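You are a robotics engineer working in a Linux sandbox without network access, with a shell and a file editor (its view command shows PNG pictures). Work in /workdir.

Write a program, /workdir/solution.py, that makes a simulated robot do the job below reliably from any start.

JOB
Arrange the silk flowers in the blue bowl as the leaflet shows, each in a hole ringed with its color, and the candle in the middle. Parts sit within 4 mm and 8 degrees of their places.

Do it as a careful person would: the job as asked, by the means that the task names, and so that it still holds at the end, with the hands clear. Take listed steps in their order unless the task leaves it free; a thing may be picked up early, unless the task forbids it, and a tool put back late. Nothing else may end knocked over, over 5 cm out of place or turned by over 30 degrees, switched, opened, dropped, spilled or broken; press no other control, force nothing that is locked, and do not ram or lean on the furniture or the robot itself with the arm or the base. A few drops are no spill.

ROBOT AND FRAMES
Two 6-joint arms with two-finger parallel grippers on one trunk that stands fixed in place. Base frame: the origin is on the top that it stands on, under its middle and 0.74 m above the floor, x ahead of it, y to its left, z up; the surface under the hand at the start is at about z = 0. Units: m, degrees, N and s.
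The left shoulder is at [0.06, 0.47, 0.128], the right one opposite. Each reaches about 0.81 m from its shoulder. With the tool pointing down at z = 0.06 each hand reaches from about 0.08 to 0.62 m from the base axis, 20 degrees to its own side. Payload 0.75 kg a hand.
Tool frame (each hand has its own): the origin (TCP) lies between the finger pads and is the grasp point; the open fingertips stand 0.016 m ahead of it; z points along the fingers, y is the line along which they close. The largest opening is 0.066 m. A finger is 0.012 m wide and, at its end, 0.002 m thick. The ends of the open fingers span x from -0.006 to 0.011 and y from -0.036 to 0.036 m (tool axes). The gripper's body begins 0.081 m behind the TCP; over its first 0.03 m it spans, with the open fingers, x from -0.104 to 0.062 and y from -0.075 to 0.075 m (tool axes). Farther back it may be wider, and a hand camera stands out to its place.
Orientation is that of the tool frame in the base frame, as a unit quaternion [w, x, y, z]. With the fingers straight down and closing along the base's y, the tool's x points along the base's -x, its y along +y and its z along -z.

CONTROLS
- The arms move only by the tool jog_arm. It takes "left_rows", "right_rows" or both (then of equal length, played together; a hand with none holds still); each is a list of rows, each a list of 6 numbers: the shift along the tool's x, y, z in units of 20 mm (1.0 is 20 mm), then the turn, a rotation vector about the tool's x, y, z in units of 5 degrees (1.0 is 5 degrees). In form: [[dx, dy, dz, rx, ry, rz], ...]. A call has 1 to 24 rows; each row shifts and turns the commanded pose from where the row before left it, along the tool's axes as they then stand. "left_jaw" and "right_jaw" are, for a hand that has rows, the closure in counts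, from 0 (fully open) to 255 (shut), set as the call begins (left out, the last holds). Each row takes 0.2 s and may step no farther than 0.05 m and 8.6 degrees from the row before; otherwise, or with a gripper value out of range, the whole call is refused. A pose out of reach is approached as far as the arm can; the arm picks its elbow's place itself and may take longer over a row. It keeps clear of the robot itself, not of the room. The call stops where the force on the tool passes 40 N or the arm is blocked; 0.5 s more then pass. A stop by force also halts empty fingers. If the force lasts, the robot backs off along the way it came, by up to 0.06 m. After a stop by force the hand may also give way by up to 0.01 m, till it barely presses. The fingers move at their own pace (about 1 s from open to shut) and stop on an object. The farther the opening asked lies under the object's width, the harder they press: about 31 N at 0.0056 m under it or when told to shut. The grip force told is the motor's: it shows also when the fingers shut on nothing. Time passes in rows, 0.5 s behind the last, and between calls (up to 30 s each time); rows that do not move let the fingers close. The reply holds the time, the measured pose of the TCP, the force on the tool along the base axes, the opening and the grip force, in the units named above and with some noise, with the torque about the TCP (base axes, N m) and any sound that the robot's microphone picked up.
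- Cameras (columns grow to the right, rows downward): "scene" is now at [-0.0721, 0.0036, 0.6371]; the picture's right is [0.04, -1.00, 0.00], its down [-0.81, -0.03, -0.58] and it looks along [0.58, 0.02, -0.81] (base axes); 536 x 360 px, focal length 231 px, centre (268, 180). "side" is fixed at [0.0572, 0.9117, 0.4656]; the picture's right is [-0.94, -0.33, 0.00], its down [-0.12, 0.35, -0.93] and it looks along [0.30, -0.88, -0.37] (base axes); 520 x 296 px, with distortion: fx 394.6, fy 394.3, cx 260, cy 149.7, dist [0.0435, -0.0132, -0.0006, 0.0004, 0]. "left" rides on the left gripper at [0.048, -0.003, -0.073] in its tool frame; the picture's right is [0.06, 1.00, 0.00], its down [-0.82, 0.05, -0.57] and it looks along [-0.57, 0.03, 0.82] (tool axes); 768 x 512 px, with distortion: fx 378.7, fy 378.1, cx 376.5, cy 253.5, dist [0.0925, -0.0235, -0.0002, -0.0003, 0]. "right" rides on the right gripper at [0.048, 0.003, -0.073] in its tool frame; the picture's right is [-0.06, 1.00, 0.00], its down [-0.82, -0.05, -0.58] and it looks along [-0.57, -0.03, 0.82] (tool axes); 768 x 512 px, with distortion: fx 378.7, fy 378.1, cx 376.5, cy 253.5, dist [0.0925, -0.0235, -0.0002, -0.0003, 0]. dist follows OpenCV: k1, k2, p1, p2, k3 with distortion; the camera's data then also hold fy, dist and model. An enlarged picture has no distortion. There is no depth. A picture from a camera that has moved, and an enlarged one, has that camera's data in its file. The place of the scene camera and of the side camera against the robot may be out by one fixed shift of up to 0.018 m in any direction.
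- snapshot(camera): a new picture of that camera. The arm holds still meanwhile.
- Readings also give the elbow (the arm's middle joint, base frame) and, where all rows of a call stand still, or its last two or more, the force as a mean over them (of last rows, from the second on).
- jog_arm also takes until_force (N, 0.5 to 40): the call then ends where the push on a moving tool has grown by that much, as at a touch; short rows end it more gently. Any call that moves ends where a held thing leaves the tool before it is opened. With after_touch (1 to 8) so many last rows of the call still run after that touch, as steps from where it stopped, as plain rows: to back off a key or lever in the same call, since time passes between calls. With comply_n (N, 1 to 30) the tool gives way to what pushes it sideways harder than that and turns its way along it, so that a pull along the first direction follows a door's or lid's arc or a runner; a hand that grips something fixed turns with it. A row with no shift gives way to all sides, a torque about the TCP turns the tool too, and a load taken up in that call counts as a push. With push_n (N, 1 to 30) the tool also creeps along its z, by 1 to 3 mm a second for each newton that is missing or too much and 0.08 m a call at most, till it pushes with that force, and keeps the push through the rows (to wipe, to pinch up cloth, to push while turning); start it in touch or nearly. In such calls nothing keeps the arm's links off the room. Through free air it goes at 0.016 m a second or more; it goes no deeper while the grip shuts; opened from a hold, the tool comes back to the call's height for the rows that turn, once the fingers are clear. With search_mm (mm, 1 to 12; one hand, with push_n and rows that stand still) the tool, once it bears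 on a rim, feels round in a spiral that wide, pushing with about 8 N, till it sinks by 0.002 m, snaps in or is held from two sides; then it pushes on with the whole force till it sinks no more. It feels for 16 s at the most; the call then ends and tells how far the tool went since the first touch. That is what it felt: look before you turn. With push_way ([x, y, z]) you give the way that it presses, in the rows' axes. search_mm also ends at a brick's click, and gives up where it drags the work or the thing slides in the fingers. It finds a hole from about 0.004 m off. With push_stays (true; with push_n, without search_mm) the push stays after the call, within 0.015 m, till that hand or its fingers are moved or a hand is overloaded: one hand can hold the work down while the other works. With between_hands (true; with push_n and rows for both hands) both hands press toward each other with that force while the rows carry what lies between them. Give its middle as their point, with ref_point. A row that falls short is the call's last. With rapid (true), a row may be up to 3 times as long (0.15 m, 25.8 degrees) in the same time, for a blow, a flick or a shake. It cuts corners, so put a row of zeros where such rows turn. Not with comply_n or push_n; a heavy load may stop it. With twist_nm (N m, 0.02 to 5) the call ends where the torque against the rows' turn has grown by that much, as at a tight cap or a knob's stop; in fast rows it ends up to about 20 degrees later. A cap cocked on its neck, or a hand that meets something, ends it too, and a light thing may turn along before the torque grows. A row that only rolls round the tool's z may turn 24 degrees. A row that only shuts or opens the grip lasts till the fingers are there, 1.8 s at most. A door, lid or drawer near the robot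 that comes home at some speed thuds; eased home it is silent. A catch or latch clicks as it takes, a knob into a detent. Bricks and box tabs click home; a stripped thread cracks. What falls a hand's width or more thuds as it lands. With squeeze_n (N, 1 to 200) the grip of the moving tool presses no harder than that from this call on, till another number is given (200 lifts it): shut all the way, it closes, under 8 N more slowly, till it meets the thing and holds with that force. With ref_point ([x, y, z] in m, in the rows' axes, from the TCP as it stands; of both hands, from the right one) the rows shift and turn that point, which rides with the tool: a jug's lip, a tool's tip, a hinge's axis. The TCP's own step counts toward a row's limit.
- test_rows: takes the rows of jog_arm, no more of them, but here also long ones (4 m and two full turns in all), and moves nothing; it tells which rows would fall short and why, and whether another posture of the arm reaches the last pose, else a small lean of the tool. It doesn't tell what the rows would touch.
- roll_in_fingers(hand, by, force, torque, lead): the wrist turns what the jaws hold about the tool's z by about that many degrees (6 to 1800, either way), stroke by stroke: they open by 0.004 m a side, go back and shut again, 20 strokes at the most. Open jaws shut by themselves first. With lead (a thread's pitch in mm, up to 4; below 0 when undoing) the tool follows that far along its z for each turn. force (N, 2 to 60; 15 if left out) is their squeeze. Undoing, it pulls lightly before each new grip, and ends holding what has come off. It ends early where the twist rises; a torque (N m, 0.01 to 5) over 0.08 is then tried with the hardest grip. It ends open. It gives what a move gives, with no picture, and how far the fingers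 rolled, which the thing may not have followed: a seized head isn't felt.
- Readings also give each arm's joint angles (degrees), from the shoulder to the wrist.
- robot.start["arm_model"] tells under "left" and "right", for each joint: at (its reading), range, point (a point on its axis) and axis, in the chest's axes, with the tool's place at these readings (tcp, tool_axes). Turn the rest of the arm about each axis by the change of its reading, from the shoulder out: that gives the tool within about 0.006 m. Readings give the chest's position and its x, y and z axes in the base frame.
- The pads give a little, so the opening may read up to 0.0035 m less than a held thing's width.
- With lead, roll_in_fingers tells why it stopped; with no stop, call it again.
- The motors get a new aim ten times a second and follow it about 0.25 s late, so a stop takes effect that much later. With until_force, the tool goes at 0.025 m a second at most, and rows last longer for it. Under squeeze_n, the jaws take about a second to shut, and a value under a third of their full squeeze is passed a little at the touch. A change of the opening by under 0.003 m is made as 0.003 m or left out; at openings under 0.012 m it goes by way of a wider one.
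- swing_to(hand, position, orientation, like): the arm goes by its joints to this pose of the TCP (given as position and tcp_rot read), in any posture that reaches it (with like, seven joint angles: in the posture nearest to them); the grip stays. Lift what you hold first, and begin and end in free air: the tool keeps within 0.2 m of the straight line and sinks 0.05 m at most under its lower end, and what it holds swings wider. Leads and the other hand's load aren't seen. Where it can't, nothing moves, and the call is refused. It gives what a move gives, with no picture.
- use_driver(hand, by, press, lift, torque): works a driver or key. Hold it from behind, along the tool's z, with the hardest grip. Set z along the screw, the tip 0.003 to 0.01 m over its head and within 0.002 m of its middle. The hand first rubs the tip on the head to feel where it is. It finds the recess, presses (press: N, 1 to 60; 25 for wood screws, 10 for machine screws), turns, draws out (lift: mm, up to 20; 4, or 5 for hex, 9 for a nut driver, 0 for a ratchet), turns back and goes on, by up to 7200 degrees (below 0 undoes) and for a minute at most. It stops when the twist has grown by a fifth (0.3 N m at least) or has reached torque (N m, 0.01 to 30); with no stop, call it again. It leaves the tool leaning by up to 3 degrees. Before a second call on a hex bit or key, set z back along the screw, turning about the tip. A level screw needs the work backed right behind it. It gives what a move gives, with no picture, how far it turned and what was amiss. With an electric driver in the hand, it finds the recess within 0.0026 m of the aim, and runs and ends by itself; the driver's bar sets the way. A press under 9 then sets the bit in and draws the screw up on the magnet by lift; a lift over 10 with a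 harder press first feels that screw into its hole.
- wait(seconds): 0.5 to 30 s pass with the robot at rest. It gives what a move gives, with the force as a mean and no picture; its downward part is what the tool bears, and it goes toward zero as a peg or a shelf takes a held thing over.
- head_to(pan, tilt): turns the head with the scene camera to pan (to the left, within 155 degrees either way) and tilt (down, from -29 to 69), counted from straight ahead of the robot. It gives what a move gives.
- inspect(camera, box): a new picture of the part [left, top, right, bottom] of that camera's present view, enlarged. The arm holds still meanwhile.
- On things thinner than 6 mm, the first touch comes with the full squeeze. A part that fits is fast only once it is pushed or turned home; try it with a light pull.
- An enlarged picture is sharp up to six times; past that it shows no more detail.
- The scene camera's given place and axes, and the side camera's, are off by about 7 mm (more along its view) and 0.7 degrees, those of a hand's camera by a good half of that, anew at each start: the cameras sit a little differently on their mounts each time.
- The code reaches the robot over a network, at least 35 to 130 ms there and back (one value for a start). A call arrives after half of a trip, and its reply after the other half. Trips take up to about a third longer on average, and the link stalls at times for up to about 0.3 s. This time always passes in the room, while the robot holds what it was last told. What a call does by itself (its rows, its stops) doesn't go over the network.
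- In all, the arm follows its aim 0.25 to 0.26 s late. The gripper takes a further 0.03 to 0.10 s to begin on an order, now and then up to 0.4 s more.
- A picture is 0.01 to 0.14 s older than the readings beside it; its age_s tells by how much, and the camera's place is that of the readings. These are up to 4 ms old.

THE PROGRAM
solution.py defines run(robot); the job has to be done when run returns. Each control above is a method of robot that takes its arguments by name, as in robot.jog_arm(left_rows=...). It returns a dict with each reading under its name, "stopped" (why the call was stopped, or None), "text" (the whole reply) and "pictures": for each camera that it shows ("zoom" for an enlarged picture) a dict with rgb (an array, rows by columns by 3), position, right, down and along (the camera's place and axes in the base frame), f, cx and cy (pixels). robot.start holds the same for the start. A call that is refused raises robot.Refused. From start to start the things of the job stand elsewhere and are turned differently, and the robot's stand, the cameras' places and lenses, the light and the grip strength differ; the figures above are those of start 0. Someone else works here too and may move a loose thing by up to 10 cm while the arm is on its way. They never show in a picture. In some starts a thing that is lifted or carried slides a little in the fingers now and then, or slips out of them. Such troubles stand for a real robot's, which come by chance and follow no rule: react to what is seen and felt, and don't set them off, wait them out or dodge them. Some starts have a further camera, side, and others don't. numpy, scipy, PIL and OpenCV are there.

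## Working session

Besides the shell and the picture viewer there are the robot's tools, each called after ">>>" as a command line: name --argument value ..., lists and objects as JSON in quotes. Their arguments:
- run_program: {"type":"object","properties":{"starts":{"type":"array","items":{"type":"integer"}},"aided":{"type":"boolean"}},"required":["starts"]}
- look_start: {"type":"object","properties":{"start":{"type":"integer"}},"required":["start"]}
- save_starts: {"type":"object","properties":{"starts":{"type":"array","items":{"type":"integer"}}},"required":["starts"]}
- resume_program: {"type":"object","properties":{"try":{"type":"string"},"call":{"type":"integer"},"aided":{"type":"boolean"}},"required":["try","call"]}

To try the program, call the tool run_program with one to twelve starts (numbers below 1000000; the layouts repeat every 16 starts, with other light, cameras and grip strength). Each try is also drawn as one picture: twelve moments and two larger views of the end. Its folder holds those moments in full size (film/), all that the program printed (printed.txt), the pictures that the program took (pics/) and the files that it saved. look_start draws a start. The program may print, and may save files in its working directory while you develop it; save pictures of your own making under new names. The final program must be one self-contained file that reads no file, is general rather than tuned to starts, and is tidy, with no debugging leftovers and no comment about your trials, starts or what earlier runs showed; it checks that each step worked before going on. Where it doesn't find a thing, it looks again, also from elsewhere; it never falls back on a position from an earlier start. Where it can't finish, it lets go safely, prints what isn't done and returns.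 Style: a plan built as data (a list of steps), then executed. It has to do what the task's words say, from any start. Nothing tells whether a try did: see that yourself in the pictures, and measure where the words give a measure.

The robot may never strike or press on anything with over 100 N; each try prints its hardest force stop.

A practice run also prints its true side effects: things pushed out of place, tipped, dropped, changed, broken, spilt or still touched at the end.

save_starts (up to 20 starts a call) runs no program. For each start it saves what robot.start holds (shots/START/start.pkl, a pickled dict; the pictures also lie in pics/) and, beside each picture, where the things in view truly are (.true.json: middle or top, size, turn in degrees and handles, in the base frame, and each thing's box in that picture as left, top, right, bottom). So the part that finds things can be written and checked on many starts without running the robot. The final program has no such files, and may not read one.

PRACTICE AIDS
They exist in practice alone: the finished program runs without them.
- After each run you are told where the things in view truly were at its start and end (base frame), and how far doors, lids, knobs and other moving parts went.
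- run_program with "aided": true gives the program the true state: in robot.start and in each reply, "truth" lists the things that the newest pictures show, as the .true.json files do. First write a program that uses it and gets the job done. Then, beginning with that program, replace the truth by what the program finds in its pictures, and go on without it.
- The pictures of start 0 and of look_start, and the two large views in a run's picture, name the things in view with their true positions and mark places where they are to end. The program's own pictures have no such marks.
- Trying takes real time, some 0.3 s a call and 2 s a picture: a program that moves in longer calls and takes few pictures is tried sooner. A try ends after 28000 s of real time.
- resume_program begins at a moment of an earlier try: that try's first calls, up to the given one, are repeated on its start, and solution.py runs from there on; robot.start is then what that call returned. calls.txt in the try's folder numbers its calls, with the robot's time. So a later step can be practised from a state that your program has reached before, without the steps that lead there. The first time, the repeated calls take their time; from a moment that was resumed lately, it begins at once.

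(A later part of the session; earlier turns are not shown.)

```bash
cd /workdir; ls; cmp solution.py /tmp/final_044.py && echo same; wc -l solution.py; cd dev; ls; wc -l s*.py; free -m
```

```text
data
dev
pics
runs
shots
solution.py
start0
same
2155 solution.py
build.py
col1.py
ed.py
exp_appr.py
exp_hyst.py
fails.py
feas.py
lint.py
load.py
mkcal.py
mkresume.py
mkresume2.py
mon.sh
old
pics.py
s1_base.py
s2_sight.py
s3_find.py
s4_cell.py
s5_plan.py
s6_job.py
s9_dev.py
sheet.py
show.sh
t0.py
t121.py
t53.py
tacc.py
tacc2.py
tbowl.py
tcal.py
tcal2.py
tcal3.py
tcal4.py
tclose.py
tcol.py
tdiag.py
tfirst.py
tgrip.py
theld.py
theld2.py
thold.py
thold2.py
tholder.py
tholder2.py
tholder3.py
tholder4.py
tivory.py
tmem.py
tpick.py
tplan.py
tpre.py
tprobe.py
tprobe2.py
trand.py
tsame.py
tstarts.py
tsticks.py
tsurv.py
ttrack.py
ttrack2.py
ttrack3.py
   632 s1_base.py
   262 s2_sight.py
   350 s3_find.py
   343 s4_cell.py
   242 s5_plan.py
   366 s6_job.py
    60 s9_dev.py
     8 sheet.py
  2263 total
               total        used        free      shared  buff/cache   available
Mem:            3984         318        3725          13         129        3666
Swap:              0           0           0
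```

```bash
cd /workdir/dev; cat s1_base.py
```

```text
"""Builds the silk flower centerpiece: frog into the bowl, nine flowers into the frog, then the candle.

The arms and cameras are first calibrated on the frog's coloured rings.  Every flower is then found
in the pictures, taken by its head, measured in the hand and pushed into its hole along the hole's axis.
"""
from contextlib import suppress
from copy import copy
from dataclasses import dataclass, field, replace
from functools import cached_property
from itertools import product

import cv2
import numpy as np
from scipy.ndimage import maximum_filter
from scipy.optimize import least_squares, linear_sum_assignment
from scipy.sparse.csgraph import dijkstra
from scipy.spatial.transform import Rotation

cv2.setNumThreads(1)
UP = np.array([0.0, 0.0, 1.0])
FAR = 3.0
TABLE_LOW, TABLE_HIGH = np.array([-0.04, -0.66]), np.array([0.76, 0.68])
RNG = np.random.default_rng(0)


class Setback(Exception):
    """A step went wrong in a way that a new look and a new try may mend."""


# ---------------------------------------------------------------- the parts

@dataclass(frozen=True)
class Kind:
    """A stick-shaped part. Lengths run along its axis from the end that goes into the frog."""
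    name: str
    length: float
    stem_radius: float
    bare: float          # the stem has no leaves up to here
    head: float          # middle of the head, where the part is held
    head_radius: float
    head_half: float     # half of the head's length
    grip_width: float    # opening that is read when the head is held
    lying_slope: float   # rise of the axis, in degrees, when the part lies on the table
    stem_colour: str
    head_colour: str


MUM = Kind("white chrysanthemum", 0.119, 0.00325, 0.045, 0.102, 0.022, 0.015, 0.036, 12, "green", "white")
ROSE = Kind("red rose", 0.120, 0.00325, 0.045, 0.103, 0.020, 0.016, 0.032, 11, "green", "red")
TULIP = Kind("yellow tulip", 0.179, 0.00325, 0.092, 0.158, 0.016, 0.021, 0.023, 5, "green", "yellow")
CANDLE = Kind("candle", 0.190, 0.0095, 0.165, 0.165, 0.008, 0.020, 0.013, 0, "ivory", "ivory")
KINDS = (MUM, ROSE, TULIP, CANDLE)

FROG_RADIUS, FROG_HEIGHT, CUP_RADIUS, CUP_HEIGHT = 0.0555, 0.030, 0.0145, 0.024
RING_INNER, RING_OUTER = 0.0065, 0.0092
BOWL_RADIUS, BOWL_HEIGHT, BOWL_FLOOR = 0.083, 0.071, 0.047
SEATED_HEIGHT = BOWL_FLOOR + FROG_HEIGHT
HOLDER_LENGTHS, HOLDER_WIDTH, HOLDER_HEIGHT, HOLDER_PITCH = (0.204, 0.272), 0.064, 0.035, 0.068
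LEAFLET_WIDTH, LEAFLET_HEIGHT, LEAFLET_LEAN = 0.42, 0.29, np.radians(24)


@dataclass(frozen=True)
class Hole:
    """A hole of the frog, in the frame of the frog's top."""
    kind: Kind
    bearing: float
    radius: float
    lean: float
    height: float = 0.0
    depth: float = 0.028

    def frame(self):
        """Frame at the mouth, with z pointing out of the hole."""
        turn = rot_z(np.radians(self.bearing))
        return pose(turn @ rot_y(np.radians(self.lean)), turn @ [self.radius, 0, self.height])


RINGED_HOLES = [Hole(kind, first + 120 * k, radius, lean)
                for kind, first, radius, lean in ((MUM, 0, 0.0445, 24), (ROSE, 60, 0.0445, 24), (TULIP, 30, 0.025, 12))
                for k in range(3)]
HOLES = RINGED_HOLES + [Hole(CANDLE, 0, 0, 0, CUP_HEIGHT, 0.026)]


# ---------------------------------------------------------------- geometry (all of it works on stacks, too)

def rot_about(angle, i, j):
    angle = np.asarray(angle, float)
    out = np.zeros(angle.shape + (3, 3))
    out[..., 3 - i - j, 3 - i - j] = 1
    out[..., i, i] = out[..., j, j] = np.cos(angle)
    out[..., j, i] = np.sin(angle)
    out[..., i, j] = -out[..., j, i]
    return out


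def rot_x(angle):
    return rot_about(angle, 1, 2)


def rot_y(angle):
    return rot_about(angle, 2, 0)


def rot_z(angle):
    return rot_about(angle, 0, 1)


def pose(rotation=np.eye(3), position=(0.0, 0.0, 0.0)):
    rotation, position = np.asarray(rotation, float), np.asarray(position, float)
    out = np.zeros(np.broadcast_shapes(rotation.shape[:-2], position.shape[:-1]) + (4, 4))
    out[..., :3, :3], out[..., :3, 3], out[..., 3, 3] = rotation, position, 1
    return out


def shift(x=0.0, y=0.0, z=0.0):
    return pose(position=np.stack(np.broadcast_arrays(x, y, z), -1))


def nudge(six):
    """Pose made of a shift and a rotation vector."""
    return pose(cv2.Rodrigues(np.array(six[3:], float))[0], six[:3])


def inverse(frame):
    back = np.swapaxes(frame[..., :3, :3], -1, -2)
    return pose(back, -(back @ frame[..., :3, 3:])[..., 0])


def apply(frame, points):
    return np.asarray(points, float) @ np.swapaxes(frame[..., :3, :3], -1, -2) + frame[..., None, :3, 3]


def norm(vectors):
    return np.sqrt(np.sum(np.square(vectors), -1))


def unit(vectors):
    return np.asarray(vectors, float) / (norm(vectors)[..., None] + 1e-12)


def angle_between(a, b):
    return np.degrees(np.arccos(np.clip(np.sum(unit(a) * unit(b), -1), -1, 1)))


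def direction(bearing, rise=0.0):
    bearing, rise = np.broadcast_arrays(bearing, rise)
    return np.stack([np.cos(rise) * np.cos(bearing), np.cos(rise) * np.sin(bearing), np.sin(rise)], -1)


def frame_along(position, z, x_hint=(0.01, 0.003, 1.0)):
    """Frame with the given z axis whose x axis is as near as can be to the hint."""
    z = unit(z)
    x = unit(x_hint - z * np.sum(z * x_hint, -1)[..., None])
    return pose(np.stack([x, np.cross(z, x), np.broadcast_to(z, x.shape)], -1), position)


def grid(*axes):
    """All combinations of the values on the axes, as one flat array for each axis."""
    return [a.ravel() for a in np.meshgrid(*axes, indexing="ij")]


def corners(middle, half):
    return np.asarray(middle) + np.stack(grid(*[(-1, 1)] * 3), -1) * half


def circle(middle, radius):
    return middle + direction(np.arange(8) * np.pi / 4) * radius


# ---------------------------------------------------------------- solids and the model of the table

class Cylinder:
    def __init__(self, a, b, radius):
        a, b = np.asarray(a, float), np.asarray(b, float)
        self.middle, self.axis, self.half, self.radius = (a + b) / 2, unit(b - a), norm(b - a) / 2, radius
        self.reach = np.hypot(self.half, radius)

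    def distance(self, points):
        offset = points - self.middle
        along = offset @ self.axis
        out = np.sqrt(np.maximum(np.einsum("ij,ij->i", offset, offset) - along * along, 0)) - self.radius
        over = np.abs(along) - self.half
        return np.minimum(np.maximum(out, over), 0) + np.hypot(np.maximum(out, 0), np.maximum(over, 0))

    def span(self, eye, rays):
        """Distances along the unit rays at which they go in and come out."""
        start = eye - self.middle
        along, way = start @ self.axis, rays @ self.axis + 1e-9
        a, b = 1 - way * way + 1e-8, np.sum(rays * start, -1) - along * way
        root = np.sqrt(np.maximum(b * b - a * (norm(start) ** 2 - along * along - self.radius ** 2), 0))
        cap = self.half / np.abs(way)
        return np.maximum((-b - root) / a, -along / way - cap), np.minimum((-b + root) / a, -along / way + cap)


class Box:
    def __init__(self, frame, size):
        self.frame, self.half = frame, np.asarray(size) / 2
        self.middle, self.reach = frame[:3, 3], norm(self.half)

    def distance(self, points):
        out = np.abs((points - self.middle) @ self.frame[:3, :3]) - self.half
        return np.minimum(out.max(-1), 0) + norm(np.maximum(out, 0))

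    def span(self, eye, rays):
        """Distances along the unit rays at which they go in and come out."""
        start, way = (eye - self.middle) @ self.frame[:3, :3], rays @ self.frame[:3, :3] + 1e-9
        side = self.half / np.abs(way)
        return (-start / way - side).max(-1), (-start / way + side).min(-1)


def upright(position, low, high, radius):
    return Cylinder([position[0], position[1], low], [position[0], position[1], high], radius)


def gaps(points, solids, limit=0.1):
    """Distance of each point from the nearest solid, up to the limit."""
    flat = points.reshape(-1, 3)
    out, square = np.full(len(flat), limit), np.einsum("ij,ij->i", flat, flat)
    for solid in solids:
        near = np.flatnonzero(square - 2 * flat @ solid.middle < (solid.reach + limit) ** 2 - solid.middle @ solid.middle)
        if len(near):
            out[near] = np.minimum(out[near], solid.distance(flat[near]))
    return out.reshape(points.shape[:-1])


def ranges(eye, rays, solids):
    """How far each unit ray gets before it meets one of the solids."""
    out = np.full(rays.shape[:-1], FAR)
    for solid in solids:
        near, far = solid.span(eye, rays)
        out = np.where((near < far) & (far > 0), np.minimum(out, near), out)
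    return out


@dataclass(eq=False)
class Stick:
    """A flower or the candle: its lower end and the direction from there to its head."""
    kind: Kind
    tip: np.ndarray
    axis: np.ndarray
    score: float = 0.0
    fit: np.ndarray = None    # how well its stem, its lower end and its head fit the pictures (0 to 1)

    def at(self, along):
        return self.tip + np.multiply.outer(along, self.axis)

    @property
    def head(self):
        return self.at(self.kind.head)

    def frame(self):
        return frame_along(self.tip, self.axis)

    def moved(self, frame):
        return replace(self, tip=apply(frame, [self.tip])[0], axis=frame[:3, :3] @ self.axis)

    def solids(self):
        kind = self.kind
        neck = self.at(kind.head - kind.head_half)
        return [Cylinder(self.tip, neck, kind.stem_radius), Cylinder(neck, self.at(kind.length), kind.head_radius)]

    def balls(self, count=9):
        """Rows of x, y, z and radius: so many for the stem and one for the head."""
        kind = self.kind
        along = np.linspace(kind.stem_radius, kind.head - kind.head_half, count)
        return np.vstack([np.c_[self.at(along), np.full(count, kind.stem_radius)], np.r_[self.head, kind.head_radius]])


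def frog_solids(frog):
    top, axis = frog[:3, 3], frog[:3, 2]
    return [Cylinder(top - axis * FROG_HEIGHT, top, FROG_RADIUS), Cylinder(top, top + axis * CUP_HEIGHT, CUP_RADIUS)]


def seated(hole, frog):
    """The part of that hole as it stands when it is home."""
    mouth = frog @ hole.frame()
    return Stick(hole.kind, mouth[:3, 3] - mouth[:3, 2] * hole.depth, mouth[:3, 2])


@dataclass
class Table:
    """What is known of the things on the table."""
    bowl: np.ndarray = None      # x and y of its middle
    frog: np.ndarray = None      # frame of its top
    leaflet: np.ndarray = None   # frame at the middle of its lower edge, x pointing behind it
    holders: list = field(default_factory=list)
    loose: list = field(default_factory=list)
    filled: list = field(default_factory=list)
    tried: set = field(default_factory=set)    # holes into which a part has been pushed, with or without success

    def bowl_solids(self):
        if self.bowl is None:
            return []
        return [upright(self.bowl, 0.045, BOWL_HEIGHT, BOWL_RADIUS), upright(self.bowl, 0, 0.045, 0.062)]

    def leaflet_solids(self):
        if self.leaflet is None:
            return []
        panel = self.leaflet @ pose(rot_y(LEAFLET_LEAN)) @ shift(0.02, 0, LEAFLET_HEIGHT / 2)
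        return [Box(panel, (0.04, LEAFLET_WIDTH, LEAFLET_HEIGHT)),
                Box(self.leaflet @ shift(0.14, 0, 0.07), (0.14, LEAFLET_WIDTH, 0.14))]

    @property
    def frog_seated(self):
        return (self.frog is not None and abs(self.frog[2, 3] - SEATED_HEIGHT) < 0.01
                and angle_between(self.frog[:3, 2], UP) < 3.5 and norm(self.frog[:2, 3] - self.bowl) < 0.01)

    def placed(self):
        return [seated(hole, self.frog) for hole in self.filled]

    def empty(self, kind):
        return [hole for hole in HOLES if hole.kind is kind and hole not in self.filled]

    def fixed_solids(self):
        return self.holders + self.leaflet_solids() + self.bowl_solids() + ([] if self.frog is None else frog_solids(self.frog))

    def loose_solids(self, without=None):
        return [solid for stick in self.loose if stick is not without for solid in stick.solids()]

    def built_solids(self):
        return self.fixed_solids() + [solid for stick in self.placed() for solid in stick.solids()]

    def solids(self):
        return self.built_solids() + self.loose_solids()


# ---------------------------------------------------------------- the arms

UPPER_ARM, UPPER_BEND, FOREARM, HAND = np.hypot(0.3, 0.06), np.arctan2(0.06, 0.3), 0.3, 0.1997
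JOINT_LOW = np.radians([-60, -60, 28, -168, 14, -168])     # inside the real ranges and off the singular postures
JOINT_HIGH = np.radians([150, 66, 170, 168, 120, 168])
JOINT_COST = np.array([1.0, 1.0, 0.8, 0.4, 0.4, 0.3])
PARKED = np.radians([0, -35, 85, 0, 100, 0])
FULL_OPENING = 0.066
EMPTY = 0.002    # fingers that are shut further than this hold nothing
STILL = [0.0] * 6
FAST, BRISK, CAREFUL, SLOW, CREEP = 0.045, 0.015, 0.01, 0.006, 0.003    # the tool's way in one row
SLACK = np.radians([0.28, 0.62, 0.1, 0.1, 0.1, 0.2])     # friction makes a joint trail its command by at least this
RUN_UP = np.radians([1.2, 1.8, 1.6, 2.0, 1.6, 1.8])
PAD = np.array([0.002, 0.0, 0.003])    # where a held thing's axis should pass, in the tool frame

# Balls that cover a finger (x, y beyond the pad, z, radius) and the rest of the hand (x, y, z, radius).
FINGER_BALLS = np.array([(x, y, z, r) for xs, y, z, r in (
    ((0.000, 0.006), 0.001, 0.014, 0.002), ((-0.002, 0.006), 0.003, 0.007, 0.003),
    ((-0.004, 0.007), 0.0045, 0.0, 0.004), ((-0.007, 0.007), 0.0075, -0.01, 0.006),
    ((-0.009, 0.009), 0.011, -0.022, 0.008), ((-0.012, 0.010), 0.015, -0.036, 0.011),
    ((-0.017, 0.017), 0.016, -0.051, 0.013), ((-0.009, 0.009), 0.016, -0.068, 0.013)) for x in xs])
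BRACKET_BALLS = np.array([(-0.088, -0.008, -0.116, 0.023), (-0.088, 0.008, -0.116, 0.023), (-0.055, 0, -0.125, 0.024)])
BODY_BALLS = np.array([(x, y, -0.089, 0.018) for x in (-0.014, 0.01) for y in np.linspace(-0.065, 0.065, 6)]
                      + [(0.05, 0, -0.081, 0.015), (-0.01, 0, -0.12, 0.034), (-0.01, 0, -0.16, 0.038)])
ROBOT_SOLIDS = [Cylinder([0.02, 0, 0], [-0.06, 0, 0.3], 0.032), upright((0.02, 0), 0, 0.025, 0.052)] + [
    solid for y in (-0.47, 0.47) for solid in (upright((0.06, y), 0, 0.02, 0.11), upright((0.06, y), 0, 0.15, 0.075),
                                               Box(shift(-0.07, y, 0.04), (0.14, 0.12, 0.08)))]
KEEP_OUT = [Cylinder([-0.06, 0, 0.3], [-0.13, 0, 0.7], 0.07)] + [upright((0.06, y), 0, 0.095, 0.112) for y in (-0.47, 0.47)]
ROOM_LOW, ROOM_HIGH = np.array([-0.2, -0.76]), np.array([0.8, 0.78])


def hand_balls(opening, load=None):
    finger = FINGER_BALLS + [0, opening / 2, 0, 0]
    return np.vstack([BRACKET_BALLS, BODY_BALLS, finger, finger * [1, -1, 1, 1]] + ([] if load is None else [load]))


def finger_solids(tool, opening):
    return [Box(tool @ shift(0.001, side * (opening + thick) / 2, (back + front) / 2), (wide, thick + 0.004, front - back))
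            for side in (-1, 1) for back, front, wide, thick in
            ((0.003, 0.019, 0.024, 0.007), (-0.012, 0.003, 0.032, 0.014), (-0.07, -0.012, 0.05, 0.026))]


def hand_solids(tool, opening):
    return finger_solids(tool, opening) + [Box(tool @ shift(x, 0, z), size) for x, z, size in (
        (-0.002, -0.09, (0.05, 0.165, 0.04)), (-0.008, -0.16, (0.072, 0.072, 0.14)), (-0.07, -0.118, (0.08, 0.062, 0.048)),
        (0.045, -0.09, (0.04, 0.035, 0.05)))]


class Kinematics:
    def __init__(self, name):
        self.name = name
        self.sign = -1.0 if name == "left" else 1.0
        self.shoulder = np.array([0.06, -0.47 * self.sign, 0.128])

    def chain(self, q):
        """Tool pose, elbow and wrist."""
        waist = rot_z(self.sign * q[..., 0])
        elbow = self.shoulder + (waist @ rot_y(q[..., 1] + UPPER_BEND))[..., 2] * UPPER_ARM
        forearm = waist @ rot_y(q[..., 1] + q[..., 2])
        wrist = elbow + forearm[..., 2] * FOREARM
        tool = forearm @ rot_z(self.sign * q[..., 3]) @ rot_y(q[..., 4]) @ rot_z(self.sign * q[..., 5])
        return pose(tool, wrist + tool[..., 2] * HAND), elbow, wrist

    def forward(self, q):
        return self.chain(q)[0]

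    def backward(self, tool):
        """Joint angles with the elbow up and the wrist bent down. Out of reach, the elbow comes out straight."""
        wrist = tool[..., :3, 3] - tool[..., :3, 2] * HAND - self.shoulder
        waist = np.arctan2(wrist[..., 1], wrist[..., 0])
        bend = np.arccos(np.clip((norm(wrist) ** 2 - UPPER_ARM ** 2 - FOREARM ** 2) / (2 * UPPER_ARM * FOREARM), -1, 1))
        upper = (np.arctan2(norm(wrist[..., :2]), wrist[..., 2])
                 - np.arctan2(FOREARM * np.sin(bend), UPPER_ARM + FOREARM * np.cos(bend)))
        rest = np.swapaxes(rot_z(waist) @ rot_y(upper + bend), -1, -2) @ tool[..., :3, :3]
        return np.stack([self.sign * waist, upper - UPPER_BEND, bend + UPPER_BEND,
                         self.sign * np.arctan2(rest[..., 1, 2], rest[..., 0, 2]),
                         np.arccos(np.clip(rest[..., 2, 2], -1, 1)),
                         self.sign * np.arctan2(rest[..., 2, 1], -rest[..., 2, 0])], -1)

    def balls(self, q, hand):
        """Middles and radii of the balls that cover the hand and the arm."""
        tool, elbow, wrist = self.chain(q)
        links = [elbow + (wrist - elbow) * t for t in np.linspace(0, 1, 7)] + [(elbow * 3 + self.shoulder) / 4]
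        return (np.concatenate([apply(tool, hand[:, :3]), np.stack(links, -2)], -2),
                np.r_[hand[:, 3], 0.055, np.full(6, 0.038), 0.05])

    def solids(self, q, opening):
        tool, elbow, wrist = self.chain(q)
        return [Cylinder(self.shoulder, elbow, 0.06), Cylinder(elbow, wrist, 0.045), *hand_solids(tool, opening)]

    def clearance(self, q, hand, solids, tip_weight=1):
        """Least gap between the arm in these postures and the solids, the room and the arm itself.

        The gap between the fingertips and the table counts tip_weight times.
        """
        middles, radii = self.balls(q, hand)
        gap = np.minimum(gaps(middles, solids), np.minimum(ROOM_HIGH - middles[..., :2], middles[..., :2] - ROOM_LOW).min(-1))
        gap = np.minimum(gap - radii, (middles[..., 2] - radii) * np.where(radii < 0.007, tip_weight, 1))
        wrist, elbow = middles[..., -2:-1, :], middles[..., -8:-7, :]
        bracket = middles[..., :len(BRACKET_BALLS), :]
        forearm = segment_distance(bracket, elbow, wrist) - BRACKET_BALLS[:, 3] - 0.01
        upper_arm = segment_distance(middles[..., :len(hand), :], self.shoulder, elbow) - hand[:, 3] - 0.045
        return np.minimum(gap.min(-1), np.minimum(forearm.min(-1), upper_arm.min(-1)))


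def segment_distance(points, a, b):
    along = np.clip(np.sum((points - a) * (b - a), -1) / np.sum((b - a) ** 2, -1), 0, 1)
    return norm(points - a - along[..., None] * (b - a))


def joint_room(q):
    """How far, in degrees, a posture is from its nearest joint limit."""
    return np.degrees(np.minimum(q - JOINT_LOW, JOINT_HIGH - q).min(-1))


def stroke_room(q):
    """The same for strokes (postures along the last but one axis); none if a joint would wrap round on the way."""
    return np.where(np.abs(np.diff(q, axis=-2)).max((-1, -2)) < 0.8, joint_room(q).min(-1), -1.0)


def effort(a, b):
    return norm((a - b) * JOINT_COST)


def find_path(arm, start, goal, hand, solids, margin):
    """Postures from start to goal between which straight joint moves keep the margin, or None."""
    ends = np.array([start, goal])
    room = np.minimum(arm.clearance(ends, hand, solids) - 0.002, margin)

    def free(a, b):
        q = np.linspace(a, b, int(effort(a, b) / 0.025) + 2)
        needed = np.minimum(margin, np.minimum(room[0] + 0.04 * effort(q, start), room[1] + 0.04 * effort(q, goal)))
        return np.all(arm.clearance(q, hand, solids) >= needed)

    if free(start, goal):
        return [goal]
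    tools = arm.forward(ends)
    ways_out = [step for d in (0.05, 0.1, 0.17) for step in (shift(z=d) @ tools, tools @ shift(z=-d))]
    for count in (25, 60):
        aside = [shift(*RNG.normal((0, 0, 0.07), 0.05)) @ tools for _ in range(count // 3)]
        between = start + (goal - start) * RNG.uniform(0, 1, (count, 1))
        between += RNG.normal([0, -0.3, -0.1, 0, 0, 0], [0.2, 0.25, 0.3, 0.3, 0.3, 0.3], (count, 6))
        nodes = np.vstack([*arm.backward(np.array(ways_out + aside)), ends - [0, 0.4, 0, 0, 0, 0], between, PARKED])
        nodes = np.clip(nodes, JOINT_LOW, JOINT_HIGH)
        nodes = np.vstack([ends, nodes[arm.clearance(nodes, hand, solids) > margin]])
        cost = effort(nodes[:, None], nodes) + 0.15
        checked = set()
        for _ in range(8 * count):
            before = dijkstra(cost, indices=1, return_predecessors=True)[1]
            if before[0] < 0:
                break
            path = [0]
            while path[-1] != 1:
                path.append(before[path[-1]])
            for edge in zip(path, path[1:]):
                if edge not in checked and not free(*nodes[list(edge)]):
                    cost[edge] = cost[edge[::-1]] = 0
                    break
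                checked.add(edge)
            else:
                return list(nodes[path[1:]])
    return None


class Arm(Kinematics):
    """Drives one arm. Postures are true ones: what the motors read plus the calibrated offsets."""

    def __init__(self, robot, name):
        super().__init__(name)
        self.robot = robot
        self.offset = np.zeros(6)    # true minus read joint angles
        self.heading = np.zeros(6)   # which way each joint went last
        self.lag = np.zeros(6)       # how far the joints trail beyond their slack, from sag and friction
        self.jaw = None
        self.load = None             # balls that cover what the hand holds
        self.astray = True           # the pose that the robot aims at is only roughly known
        self.take(robot.start)
        self.command = self.read_pose

    def take(self, reply):
        w, x, y, z = reply[self.name + "_tcp_rot"]
        self.read_pose = pose(Rotation.from_quat([x, y, z, w]).as_matrix(), reply[self.name + "_position"])
        self.joints = list(reply[self.name + "_joint angles"])
        self.opening = reply[self.name + "_gripper_width"]
        self.force = np.array(reply[self.name + "_force"])

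    @property
    def q(self):
        return self.backward(self.read_pose) + self.offset

    @property
    def tool(self):
        return self.forward(self.q)

    def hand(self):
        return hand_balls(self.opening, self.load)

    def take_bearings(self):
        """Commands the present pose outright, so that the rows that follow start from a known one."""
        here = self.read_pose
        x, y, z, w = Rotation.from_matrix(here[:3, :3]).as_quat().tolist()
        with suppress(self.robot.Refused):
            self.take(self.robot.swing_to(hand=self.name, position=here[:3, 3].tolist(), orientation=[w, x, y, z], like=self.joints))
            self.command, self.heading, self.lag, self.astray = here, np.zeros(6), np.zeros(6), False
            log('   bearings', self.name, ((self.read_pose - here)[:3, 3] * 1000).round(1))  #DEV

    def row_to(self, target):
        step = inverse(self.command) @ target
        self.command = target
        return np.r_[step[:3, 3] / 0.02, Rotation.from_matrix(step[:3, :3]).as_rotvec(degrees=True) / 5].tolist()

    def send(self, rows, **options):
        """Plays the rows; tells why they were stopped, if they were."""
        for first in range(0, len(rows), 24):
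            reply = self.robot.jog_arm(**{self.name + "_rows": rows[first:first + 24]}, **options)
            self.take(reply)
            self.astray |= "out of reach" in reply["text"]
            if reply["stopped"]:
                self.command, self.heading, self.lag, self.jaw = self.read_pose, np.zeros(6), np.zeros(6), None
                return reply["stopped"]
        return None

    def rows_through(self, postures, step, rests=0):
        """Rows for straight joint moves through the postures, in which the tool goes at most one step.

        Where a joint turns back, a row of its own first takes up the slack.
        """
        rows, last = [], self.backward(self.command)
        for q in postures:
            q = q - self.offset + self.lag
            way = q + SLACK * self.heading - last
            heading = np.where(np.abs(way) > SLACK, np.sign(way), self.heading)
            if np.any(heading[:2] != self.heading[:2]) and step < FAST:
                last = last + SLACK * (heading - self.heading)
                rows.append(self.row_to(self.forward(last)))
            self.heading, q = heading, q + SLACK * heading
            tools = self.forward(np.linspace(last, q, 13))
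            moves = inverse(tools[:-1]) @ tools[1:]
            turn = np.degrees(Rotation.from_matrix(moves[:, :3, :3]).magnitude().max())
            count = int(12 * max(norm(moves[:, :3, 3]).max() / step, turn / min(8.0, step * 300))) + 1
            rows += [self.row_to(tool) for tool in self.forward(np.linspace(last, q, count + 1)[1:])] + [STILL] * rests
            last = q
        return rows

    def play(self, rows):
        stopped = self.send(rows + [STILL])
        if stopped:
            raise Setback(f"the {self.name} arm was stopped on its way ({stopped})")

    def move(self, postures, step, rests=0):
        self.play(self.rows_through(postures, step, rests))

    def learn(self, wanted, gain=1.0):
        """Adds what the arm fell short of the wanted posture to all further commands."""
        self.lag = np.clip(self.lag + gain * (wanted - self.q), -0.09, 0.09)

    def approach(self, start, goal, onward, solids):
        """Goes from start to goal in ever shorter moves, each of which makes up for what the last fell short.

        Where there is room, every joint takes a run-up longer than its friction's dead band, the way that it has to go onward.
        """
        longest = goal - np.sign(onward - goal) * np.maximum(np.abs(goal - start), RUN_UP)
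        run_ups = np.linspace(longest, start, 5)
        room = self.clearance(run_ups, self.hand(), solids)
        run_up, borne = run_ups[np.argmax(room >= min(room[-1], 0.006))], self.force[2]
        for gains in ((1.0, 0.7, 0.5), (0.6, 0.5, 0.4), (0.6, 0.5, 0.4)):
            rows = self.rows_through([run_up], BRISK, rests=1)
            for left, gain in zip((0.3, 0.14, 0.0), gains):
                wanted = goal + left * (run_up - goal)
                self.play(rows + self.rows_through([wanted], SLOW))
                if self.force[2] - borne > 12:
                    raise Setback(f"something is in the way of the {self.name} hand")
                self.learn(wanted, gain)
                rows = []
                log('   approach', ((self.tool - self.forward(wanted))[:3, 3] * 1000).round(1), np.degrees(self.q - wanted).round(2), 'lag', np.degrees(self.lag).round(2), 'way', np.degrees(goal - run_up).round(1), self.force[2] - borne)  #DEV
            if norm((self.tool - self.forward(goal))[:3, 3]) < 0.0035:
                return
        raise Setback(f"the {self.name} hand does not get to where it should")

    def advance(self, tool, way, distances, firmness):
        """Shifts the tool from that pose down along the way, by each distance in turn, and steers against drift.

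        It has met something where it hardly gets on, and the millimetres that it trails by and the newtons
        that bear it up add up to the firmness. Tells how far it got, and whether it met something.
        """
        def reached():
            return (self.tool - tool)[:3, 3] @ way

        borne = self.force[2]
        for distance in distances:
            before, wanted = reached(), self.backward(shift(*way * distance) @ tool)
            self.move([wanted], CREEP)
            log('   advance', round(distance * 1000), (((self.tool - tool)[:3, 3] - way * distance) @ frame_along(way, way)[:3, :3] * 1000).round(1), self.force, np.degrees(self.q - wanted).round(1), round(self.force[2] - borne, 1))  #DEV
            trail, push = distance - reached(), self.force[2] - borne
            if (trail > reached() - before or push > 10) and 1000 * trail + push > firmness:
                return reached(), True
            self.learn(wanted, 0.5 if push < 3 else 0.0)
        return reached(), False

    def grip(self, opening):
        """Moves the fingers; tells why they were stopped, if they were."""
        jaw = int(np.clip(round(255 * (1 - opening / FULL_OPENING)), 0, 255))
        if jaw == self.jaw:
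            return None
        self.jaw = jaw
        return self.send([STILL] * 6, **{self.name + "_jaw": jaw})
```

```bash
cd /workdir/dev; cat s2_sight.py
```

```text
# ---------------------------------------------------------------- cameras and their calibration

def given_frame(picture):
    return pose(np.array([picture["right"], picture["down"], picture["along"]]).T, picture["position"])


def tones(rgb):
    """Red over green, green over blue and brightness, all as logarithms."""
    red, green, blue = np.moveaxis(np.log(cv2.GaussianBlur(rgb.astype(np.float32), (0, 0), 0.7) + 6), -1, 0)
    return np.stack([red - green, green - blue, (red + green + blue) / 3], -1)


def table_tone(rgb):
    tone = tones(rgb)
    return np.median(tone[np.all((tone > (0.22, 0.2, 3.7)) & (tone < (0.65, 0.6, 5.2)), -1)], 0)


def ramp(values, none, full):
    return np.clip((values - none) / (full - none), 0, 1)


# Each colour is the least of its conditions on the tones, which are counted from those of the table's wood.
COLOURS = {
    "green": lambda a, b, light: (ramp(a, -0.22, -0.48), ramp(b - a, 0.2, 0.5)),
    "red": lambda a, b, light: (ramp(a - b, 0.45, 0.8),),
    "yellow": lambda a, b, light: (ramp(b, 0.28, 0.42), ramp(a, -0.42, -0.3), ramp(light, -0.9, -0.5)),
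    "white": lambda a, b, light: (ramp(a + b + 0.2 * np.clip(light, -1, 0), -0.3, -0.5), ramp(a + b, -1.06, -0.86),
                                  ramp(abs(b - a), 0.22, 0.12), ramp(light, -1.6, -1.1)),
    "paper": lambda a, b, light: (ramp(abs(a + b + 0.68), 0.38, 0.18), ramp(abs(b - a), 0.2, 0.1), ramp(light, -0.9, -0.5)),
    "ivory": lambda a, b, light: (ramp(abs(a + 0.3), 0.18, 0.1), ramp(b, 0.15, 0.05), ramp(b, -0.33, -0.27), ramp(light, 0, 0.3)),
    "pine": lambda a, b, light: (ramp(b - a + light / 4, 0.07, 0.14), ramp(a, -0.28, -0.22), ramp(abs(b - 0.04), 0.2, 0.14)),
    "blue": lambda a, b, light: (ramp(a + b, -0.85, -1.05),),
    "light": lambda a, b, light: (light,),
}
KEPT_MAPS = 4    # to save memory, a view keeps only the colour maps that it used last


class Camera:
    def __init__(self, robot, name, arm=None):
        self.robot, self.name, self.arm = robot, name, arm
        self.error = np.zeros(6)    # true mount against the given one
        picture = robot.start["pictures"][name]
        self.mount = inverse(arm.read_pose) @ given_frame(picture) if arm else None
        self.half_field = 0.44 * np.array(picture["rgb"].shape[1::-1]) / picture["f"]
        self.table_tone = table_tone(picture["rgb"])

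    def locate(self, given, offset=None, error=None):
        """True frames of the camera for the frames that the robot gave."""
        if self.arm:
            q = self.arm.backward(given @ inverse(self.mount))
            given = self.arm.forward(q + (self.arm.offset if offset is None else offset)) @ self.mount
        return given @ nudge(self.error if error is None else error)

    def snapshot(self, blockers):
        return View(self, self.robot.snapshot(camera=self.name)["pictures"][self.name], blockers)

    def enlarge(self, whole, points, blockers):
        """Enlarged picture of that part of the whole view in which the points lie."""
        pixels = whole.project(points)[0]
        half = whole.size / 2 * np.clip((np.ptp(pixels, axis=0) / whole.size).max(), 1 / 6, 1)
        middle = np.clip((pixels.max(0) + pixels.min(0)) / 2, half, whole.size - half)
        box = np.r_[middle - half, middle + half].round(1).tolist()
        return View(self, self.robot.inspect(camera=self.name, box=box)["pictures"]["zoom"], blockers)


class View:
    """A picture, the place that it was taken from and the solids that block parts of it."""

    def __init__(self, camera, picture, blockers):
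        self.camera, self.rgb, self.given, self.blockers = camera, picture["rgb"], given_frame(picture), blockers
        self.size = np.array(self.rgb.shape[1::-1])
        self.focal = np.array([picture["f"], picture.get("fy", picture["f"])])
        self.centre = np.array([picture["cx"], picture["cy"]]) - 0.5
        self.bend = picture.get("dist", (0.0, 0.0))[:2]
        self.frame = camera.locate(self.given)
        self.maps = {}
        self.call = STATE['calls']  #DEV

    @property
    def eye(self):
        return self.frame[:3, 3]

    def seen_from(self, frame):
        """The same view with the camera's place counted in that frame."""
        view = copy(self)
        view.free_depth, view.frame = self.free_depth, inverse(frame) @ self.frame
        return view

    def stretch(self, flat):
        square = flat[..., :1] ** 2 + flat[..., 1:] ** 2
        return 1 + square * (self.bend[0] + square * self.bend[1])

    def project(self, points):
        """Pixels and depths of the points."""
        local = (points - self.eye) @ self.frame[:3, :3]
        flat = np.clip(local[..., :2] / np.maximum(local[..., 2:], 1e-4), -1.5, 1.5)
        return flat * self.stretch(flat) * self.focal + self.centre, local[..., 2]

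    def sample(self, points, *images):
        """Depths of the points, then the values of each image at them (zero outside it)."""
        pixels, depths = self.project(points)
        rows = np.resize(pixels.astype(np.float32), (depths.size // 1024 + 1, 1024, 2))
        values = [cv2.remap(image, rows, None, cv2.INTER_LINEAR).reshape((-1,) + image.shape[2:]) for image in images]
        return depths, *[v[:depths.size].reshape(depths.shape + v.shape[1:]) for v in values]

    @cached_property
    def free_depth(self):
        """How deep the camera sees at each pixel."""
        columns, rows = np.meshgrid(*[np.arange(1.5, n, 4) for n in self.size])
        bent = (np.stack([columns, rows], -1) - self.centre) / self.focal
        flat = bent / self.stretch(bent / self.stretch(bent))
        rays = unit(np.dstack([flat, np.ones(rows.shape)]))
        depth = ranges(self.eye, rays @ self.frame[:3, :3].T, self.blockers) * rays[..., 2]
        return cv2.resize(depth.astype(np.float32), self.size, interpolation=cv2.INTER_NEAREST)

    def colour_map(self, name, spot):
        """How much of the colour each pixel shows; with a spot size, how much more there is round it than further off."""
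        image = self.maps.pop((name, spot), None)
        if image is None:
            image = np.min(COLOURS[name](*np.moveaxis(tones(self.rgb) - self.camera.table_tone, -1, 0)), 0)
            if spot:
                blur = spot * self.focal[0] * 0.85 / self.eye[2]
                image = cv2.GaussianBlur(image, (0, 0), blur) - cv2.blur(image, (int(9 * blur) | 1,) * 2)
        self.maps[name, spot] = image
        if len(self.maps) > KEPT_MAPS:
            del self.maps[next(iter(self.maps))]
        return image

    def colour(self, name, points, spot=0.0):
        """The colour's map at the points, and whether each is in sight."""
        depths, values, free = self.sample(points, self.colour_map(name, spot), self.free_depth)
        return values, (depths > 0.02) & (depths < free + 0.004)


def plane(frame, half, step):
    """Square raster in the frame's x-y plane, rows along y."""
    line = np.arange(-round(half / step), round(half / step) + 1) * step
    x, y = np.meshgrid(line, line)
    return apply(frame, np.stack([x, y, 0 * x], -1))


RING_PLACES = np.array([hole.frame()[:3, 3] for hole in RINGED_HOLES])
RING_REDNESS = np.array([{MUM: -1, ROSE: 1, TULIP: 0}[hole.kind] for hole in RINGED_HOLES])


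def ring_maps(view, frame, half, step):
    """How much each place on the frame's plane looks like the middle of a ring, and how red that ring is."""
    rgb = view.sample(plane(frame, half + 0.011, step), view.rgb.astype(np.float32))[1] + 15
    redness = np.log(rgb[..., 0] / rgb[..., 1])
    radius = norm(plane(pose(), 0.011, step))
    ring = (np.clip((radius - RING_INNER) / step + 0.5, 0, 1) * np.clip((RING_OUTER - radius) / step + 0.5, 0, 1)).astype(np.float32)
    mask = ((radius > 0.004) & (radius < 0.0108)).astype(np.float32)
    match = np.nan_to_num(cv2.matchTemplate(redness, ring, cv2.TM_CCOEFF_NORMED, mask=mask), posinf=0, neginf=0)
    return np.where(np.abs(match) > 1, 0, match), cv2.matchTemplate(redness, ring / ring.sum(), cv2.TM_CCORR)


def match_rings(view, frog, reach, turn):
    """Score and places of the ring pattern that fits best within that reach and turn (degrees) of the frog."""
    step, spare = 0.001, 50
    match, redness = ring_maps(view, frog, reach + spare * step, step)
    match = cv2.dilate(match, np.ones((3, 3)))
    maps = {sign: match + 0.2 * sign * np.clip(redness, 0, 0.8) * (match > 0.4) for sign in (-1, 0, 1)}
    size, best = len(match) - 2 * spare, (-np.inf, None)
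    for angle, scale in zip(*grid(np.radians(np.arange(-turn, turn + 1, 2)), (0.94, 0.97, 1.0, 1.03, 1.06))):
        places = RING_PLACES @ rot_z(angle).T * scale
        cells = np.round(places[:, :2] / step).astype(int) + spare
        total = sum(maps[sign][y:y + size, x:x + size] for (x, y), sign in zip(cells, RING_REDNESS))
        row, column = np.unravel_index(total.argmax(), total.shape)
        if total[row, column] > best[0]:
            best = total[row, column], apply(frog, places + (np.array([column, row, size // 2]) - size // 2) * step)
    return best


@dataclass(eq=False)
class Sighting:
    """The rings that a view shows: their numbers and the rays to them in the camera's frame."""
    view: View
    rings: np.ndarray
    rays: np.ndarray

    def misses(self, camera_frame, frog):
        local = apply(inverse(camera_frame) @ frog, RING_PLACES[self.rings])
        return (local - self.rays * local[:, 2:])[:, :2].ravel()

    def miss(self, frog):
        return np.sqrt(np.mean(self.misses(self.view.frame, frog) ** 2))


def sight_rings(view, frog, reach, turn):
    step, rings, rays = 0.00025, [], []
    for number, place in enumerate(match_rings(view, frog, reach, turn)[1]):
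        frame = pose(frog[:3, :3], place)
        match = ring_maps(view, frame, 0.003, step)[0]
        row, column = np.unravel_index(match.argmax(), match.shape)
        if match.max() > 0.6 and 0 < min(row, column) and max(row, column) < len(match) - 1:
            peak = [at + (a - c) / (2 * (a - 2 * b + c) - 1e-9) for at, (a, b, c) in
                    ((column, match[row, column - 1:column + 2]), (row, match[row - 1:row + 2, column]))]
            local = apply(inverse(view.frame) @ frame, [np.r_[np.array(peak) - len(match) // 2, 0] * step])[0]
            rings.append(number)
            rays.append(local / local[2])
    return Sighting(view, np.array(rings, int), np.reshape(rays, (-1, 3)))


RING_NOISE = 0.0003
FLAT_SPREAD = np.array([0.05, 0.05, 0.0005, 0.002, 0.002, 0.5])    # how well a frog that stands on something is known


def fit_frog(sightings, frog, spread=FLAT_SPREAD):
    """Frame of the frog that fits the sightings, and the number of rings that agree with it."""
    def misses(x):
        return np.concatenate([s.misses(s.view.frame, frog @ nudge(x * spread)) for s in sightings]) / RING_NOISE

    x = least_squares(lambda x: np.r_[misses(x), x], np.zeros(6), loss="soft_l1").x
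    return frog @ nudge(x * spread), int(np.sum(norm(misses(x).reshape(-1, 2)) < 4))


def levelled(frame, height):
    return pose(rot_z(np.arctan2(frame[1, 0], frame[0, 0])), [frame[0, 3], frame[1, 3], height])


@dataclass
class Stand:
    """The frog standing level at one place, and the sightings of it there."""
    height: float
    frog: np.ndarray
    sightings: list


def calibrate(cameras, stands):
    """Fits the joint offsets, the camera mounts and the frog's frames to all sightings."""
    hand_spread, head_spread = np.r_[np.full(6, 0.03), np.full(3, 0.003), np.full(3, 0.006)], np.full(12, 0.011)
    spread = np.concatenate([hand_spread if c.arm else head_spread for c in cameras] + [FLAT_SPREAD] * len(stands))
    seen = [[(n, s) for n, stand in enumerate(stands) for s in stand.sightings if s.view.camera is c] for c in cameras]
    guesses = [levelled(stand.frog, stand.height) for stand in stands]

    def split(x):
        errors, moves = np.split(x * spread, [12 * len(cameras)])
        return errors.reshape(-1, 2, 6), [guess @ nudge(move) for guess, move in zip(guesses, moves.reshape(-1, 6))]

    def misses(x):
        errors, frogs = split(x)
        out = [x * RING_NOISE]
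        for camera, error, pairs in zip(cameras, errors, seen):
            frames = camera.locate(np.reshape([s.view.given for _, s in pairs], (-1, 4, 4)), *error)
            out += [s.misses(frame, frogs[n]) for frame, (n, s) in zip(frames, pairs)]
        return np.concatenate(out) / RING_NOISE

    errors, frogs = split(least_squares(misses, np.zeros(len(spread))).x)
    for camera, (offset, error), pairs in zip(cameras, errors, seen):
        camera.error = error
        if camera.arm:
            camera.arm.offset = offset
        for _, sighting in pairs:
            sighting.view.frame = camera.locate(sighting.view.given)
    for stand, frog in zip(stands, frogs):
        stand.frog = frog
    miss, stand, worst = max(((s.miss(stand.frog), stand, s) for stand in stands for s in stand.sightings), key=lambda m: m[0])
    if miss > 4 * RING_NOISE:
        stand.sightings.remove(worst)
        calibrate(cameras, stands)
```

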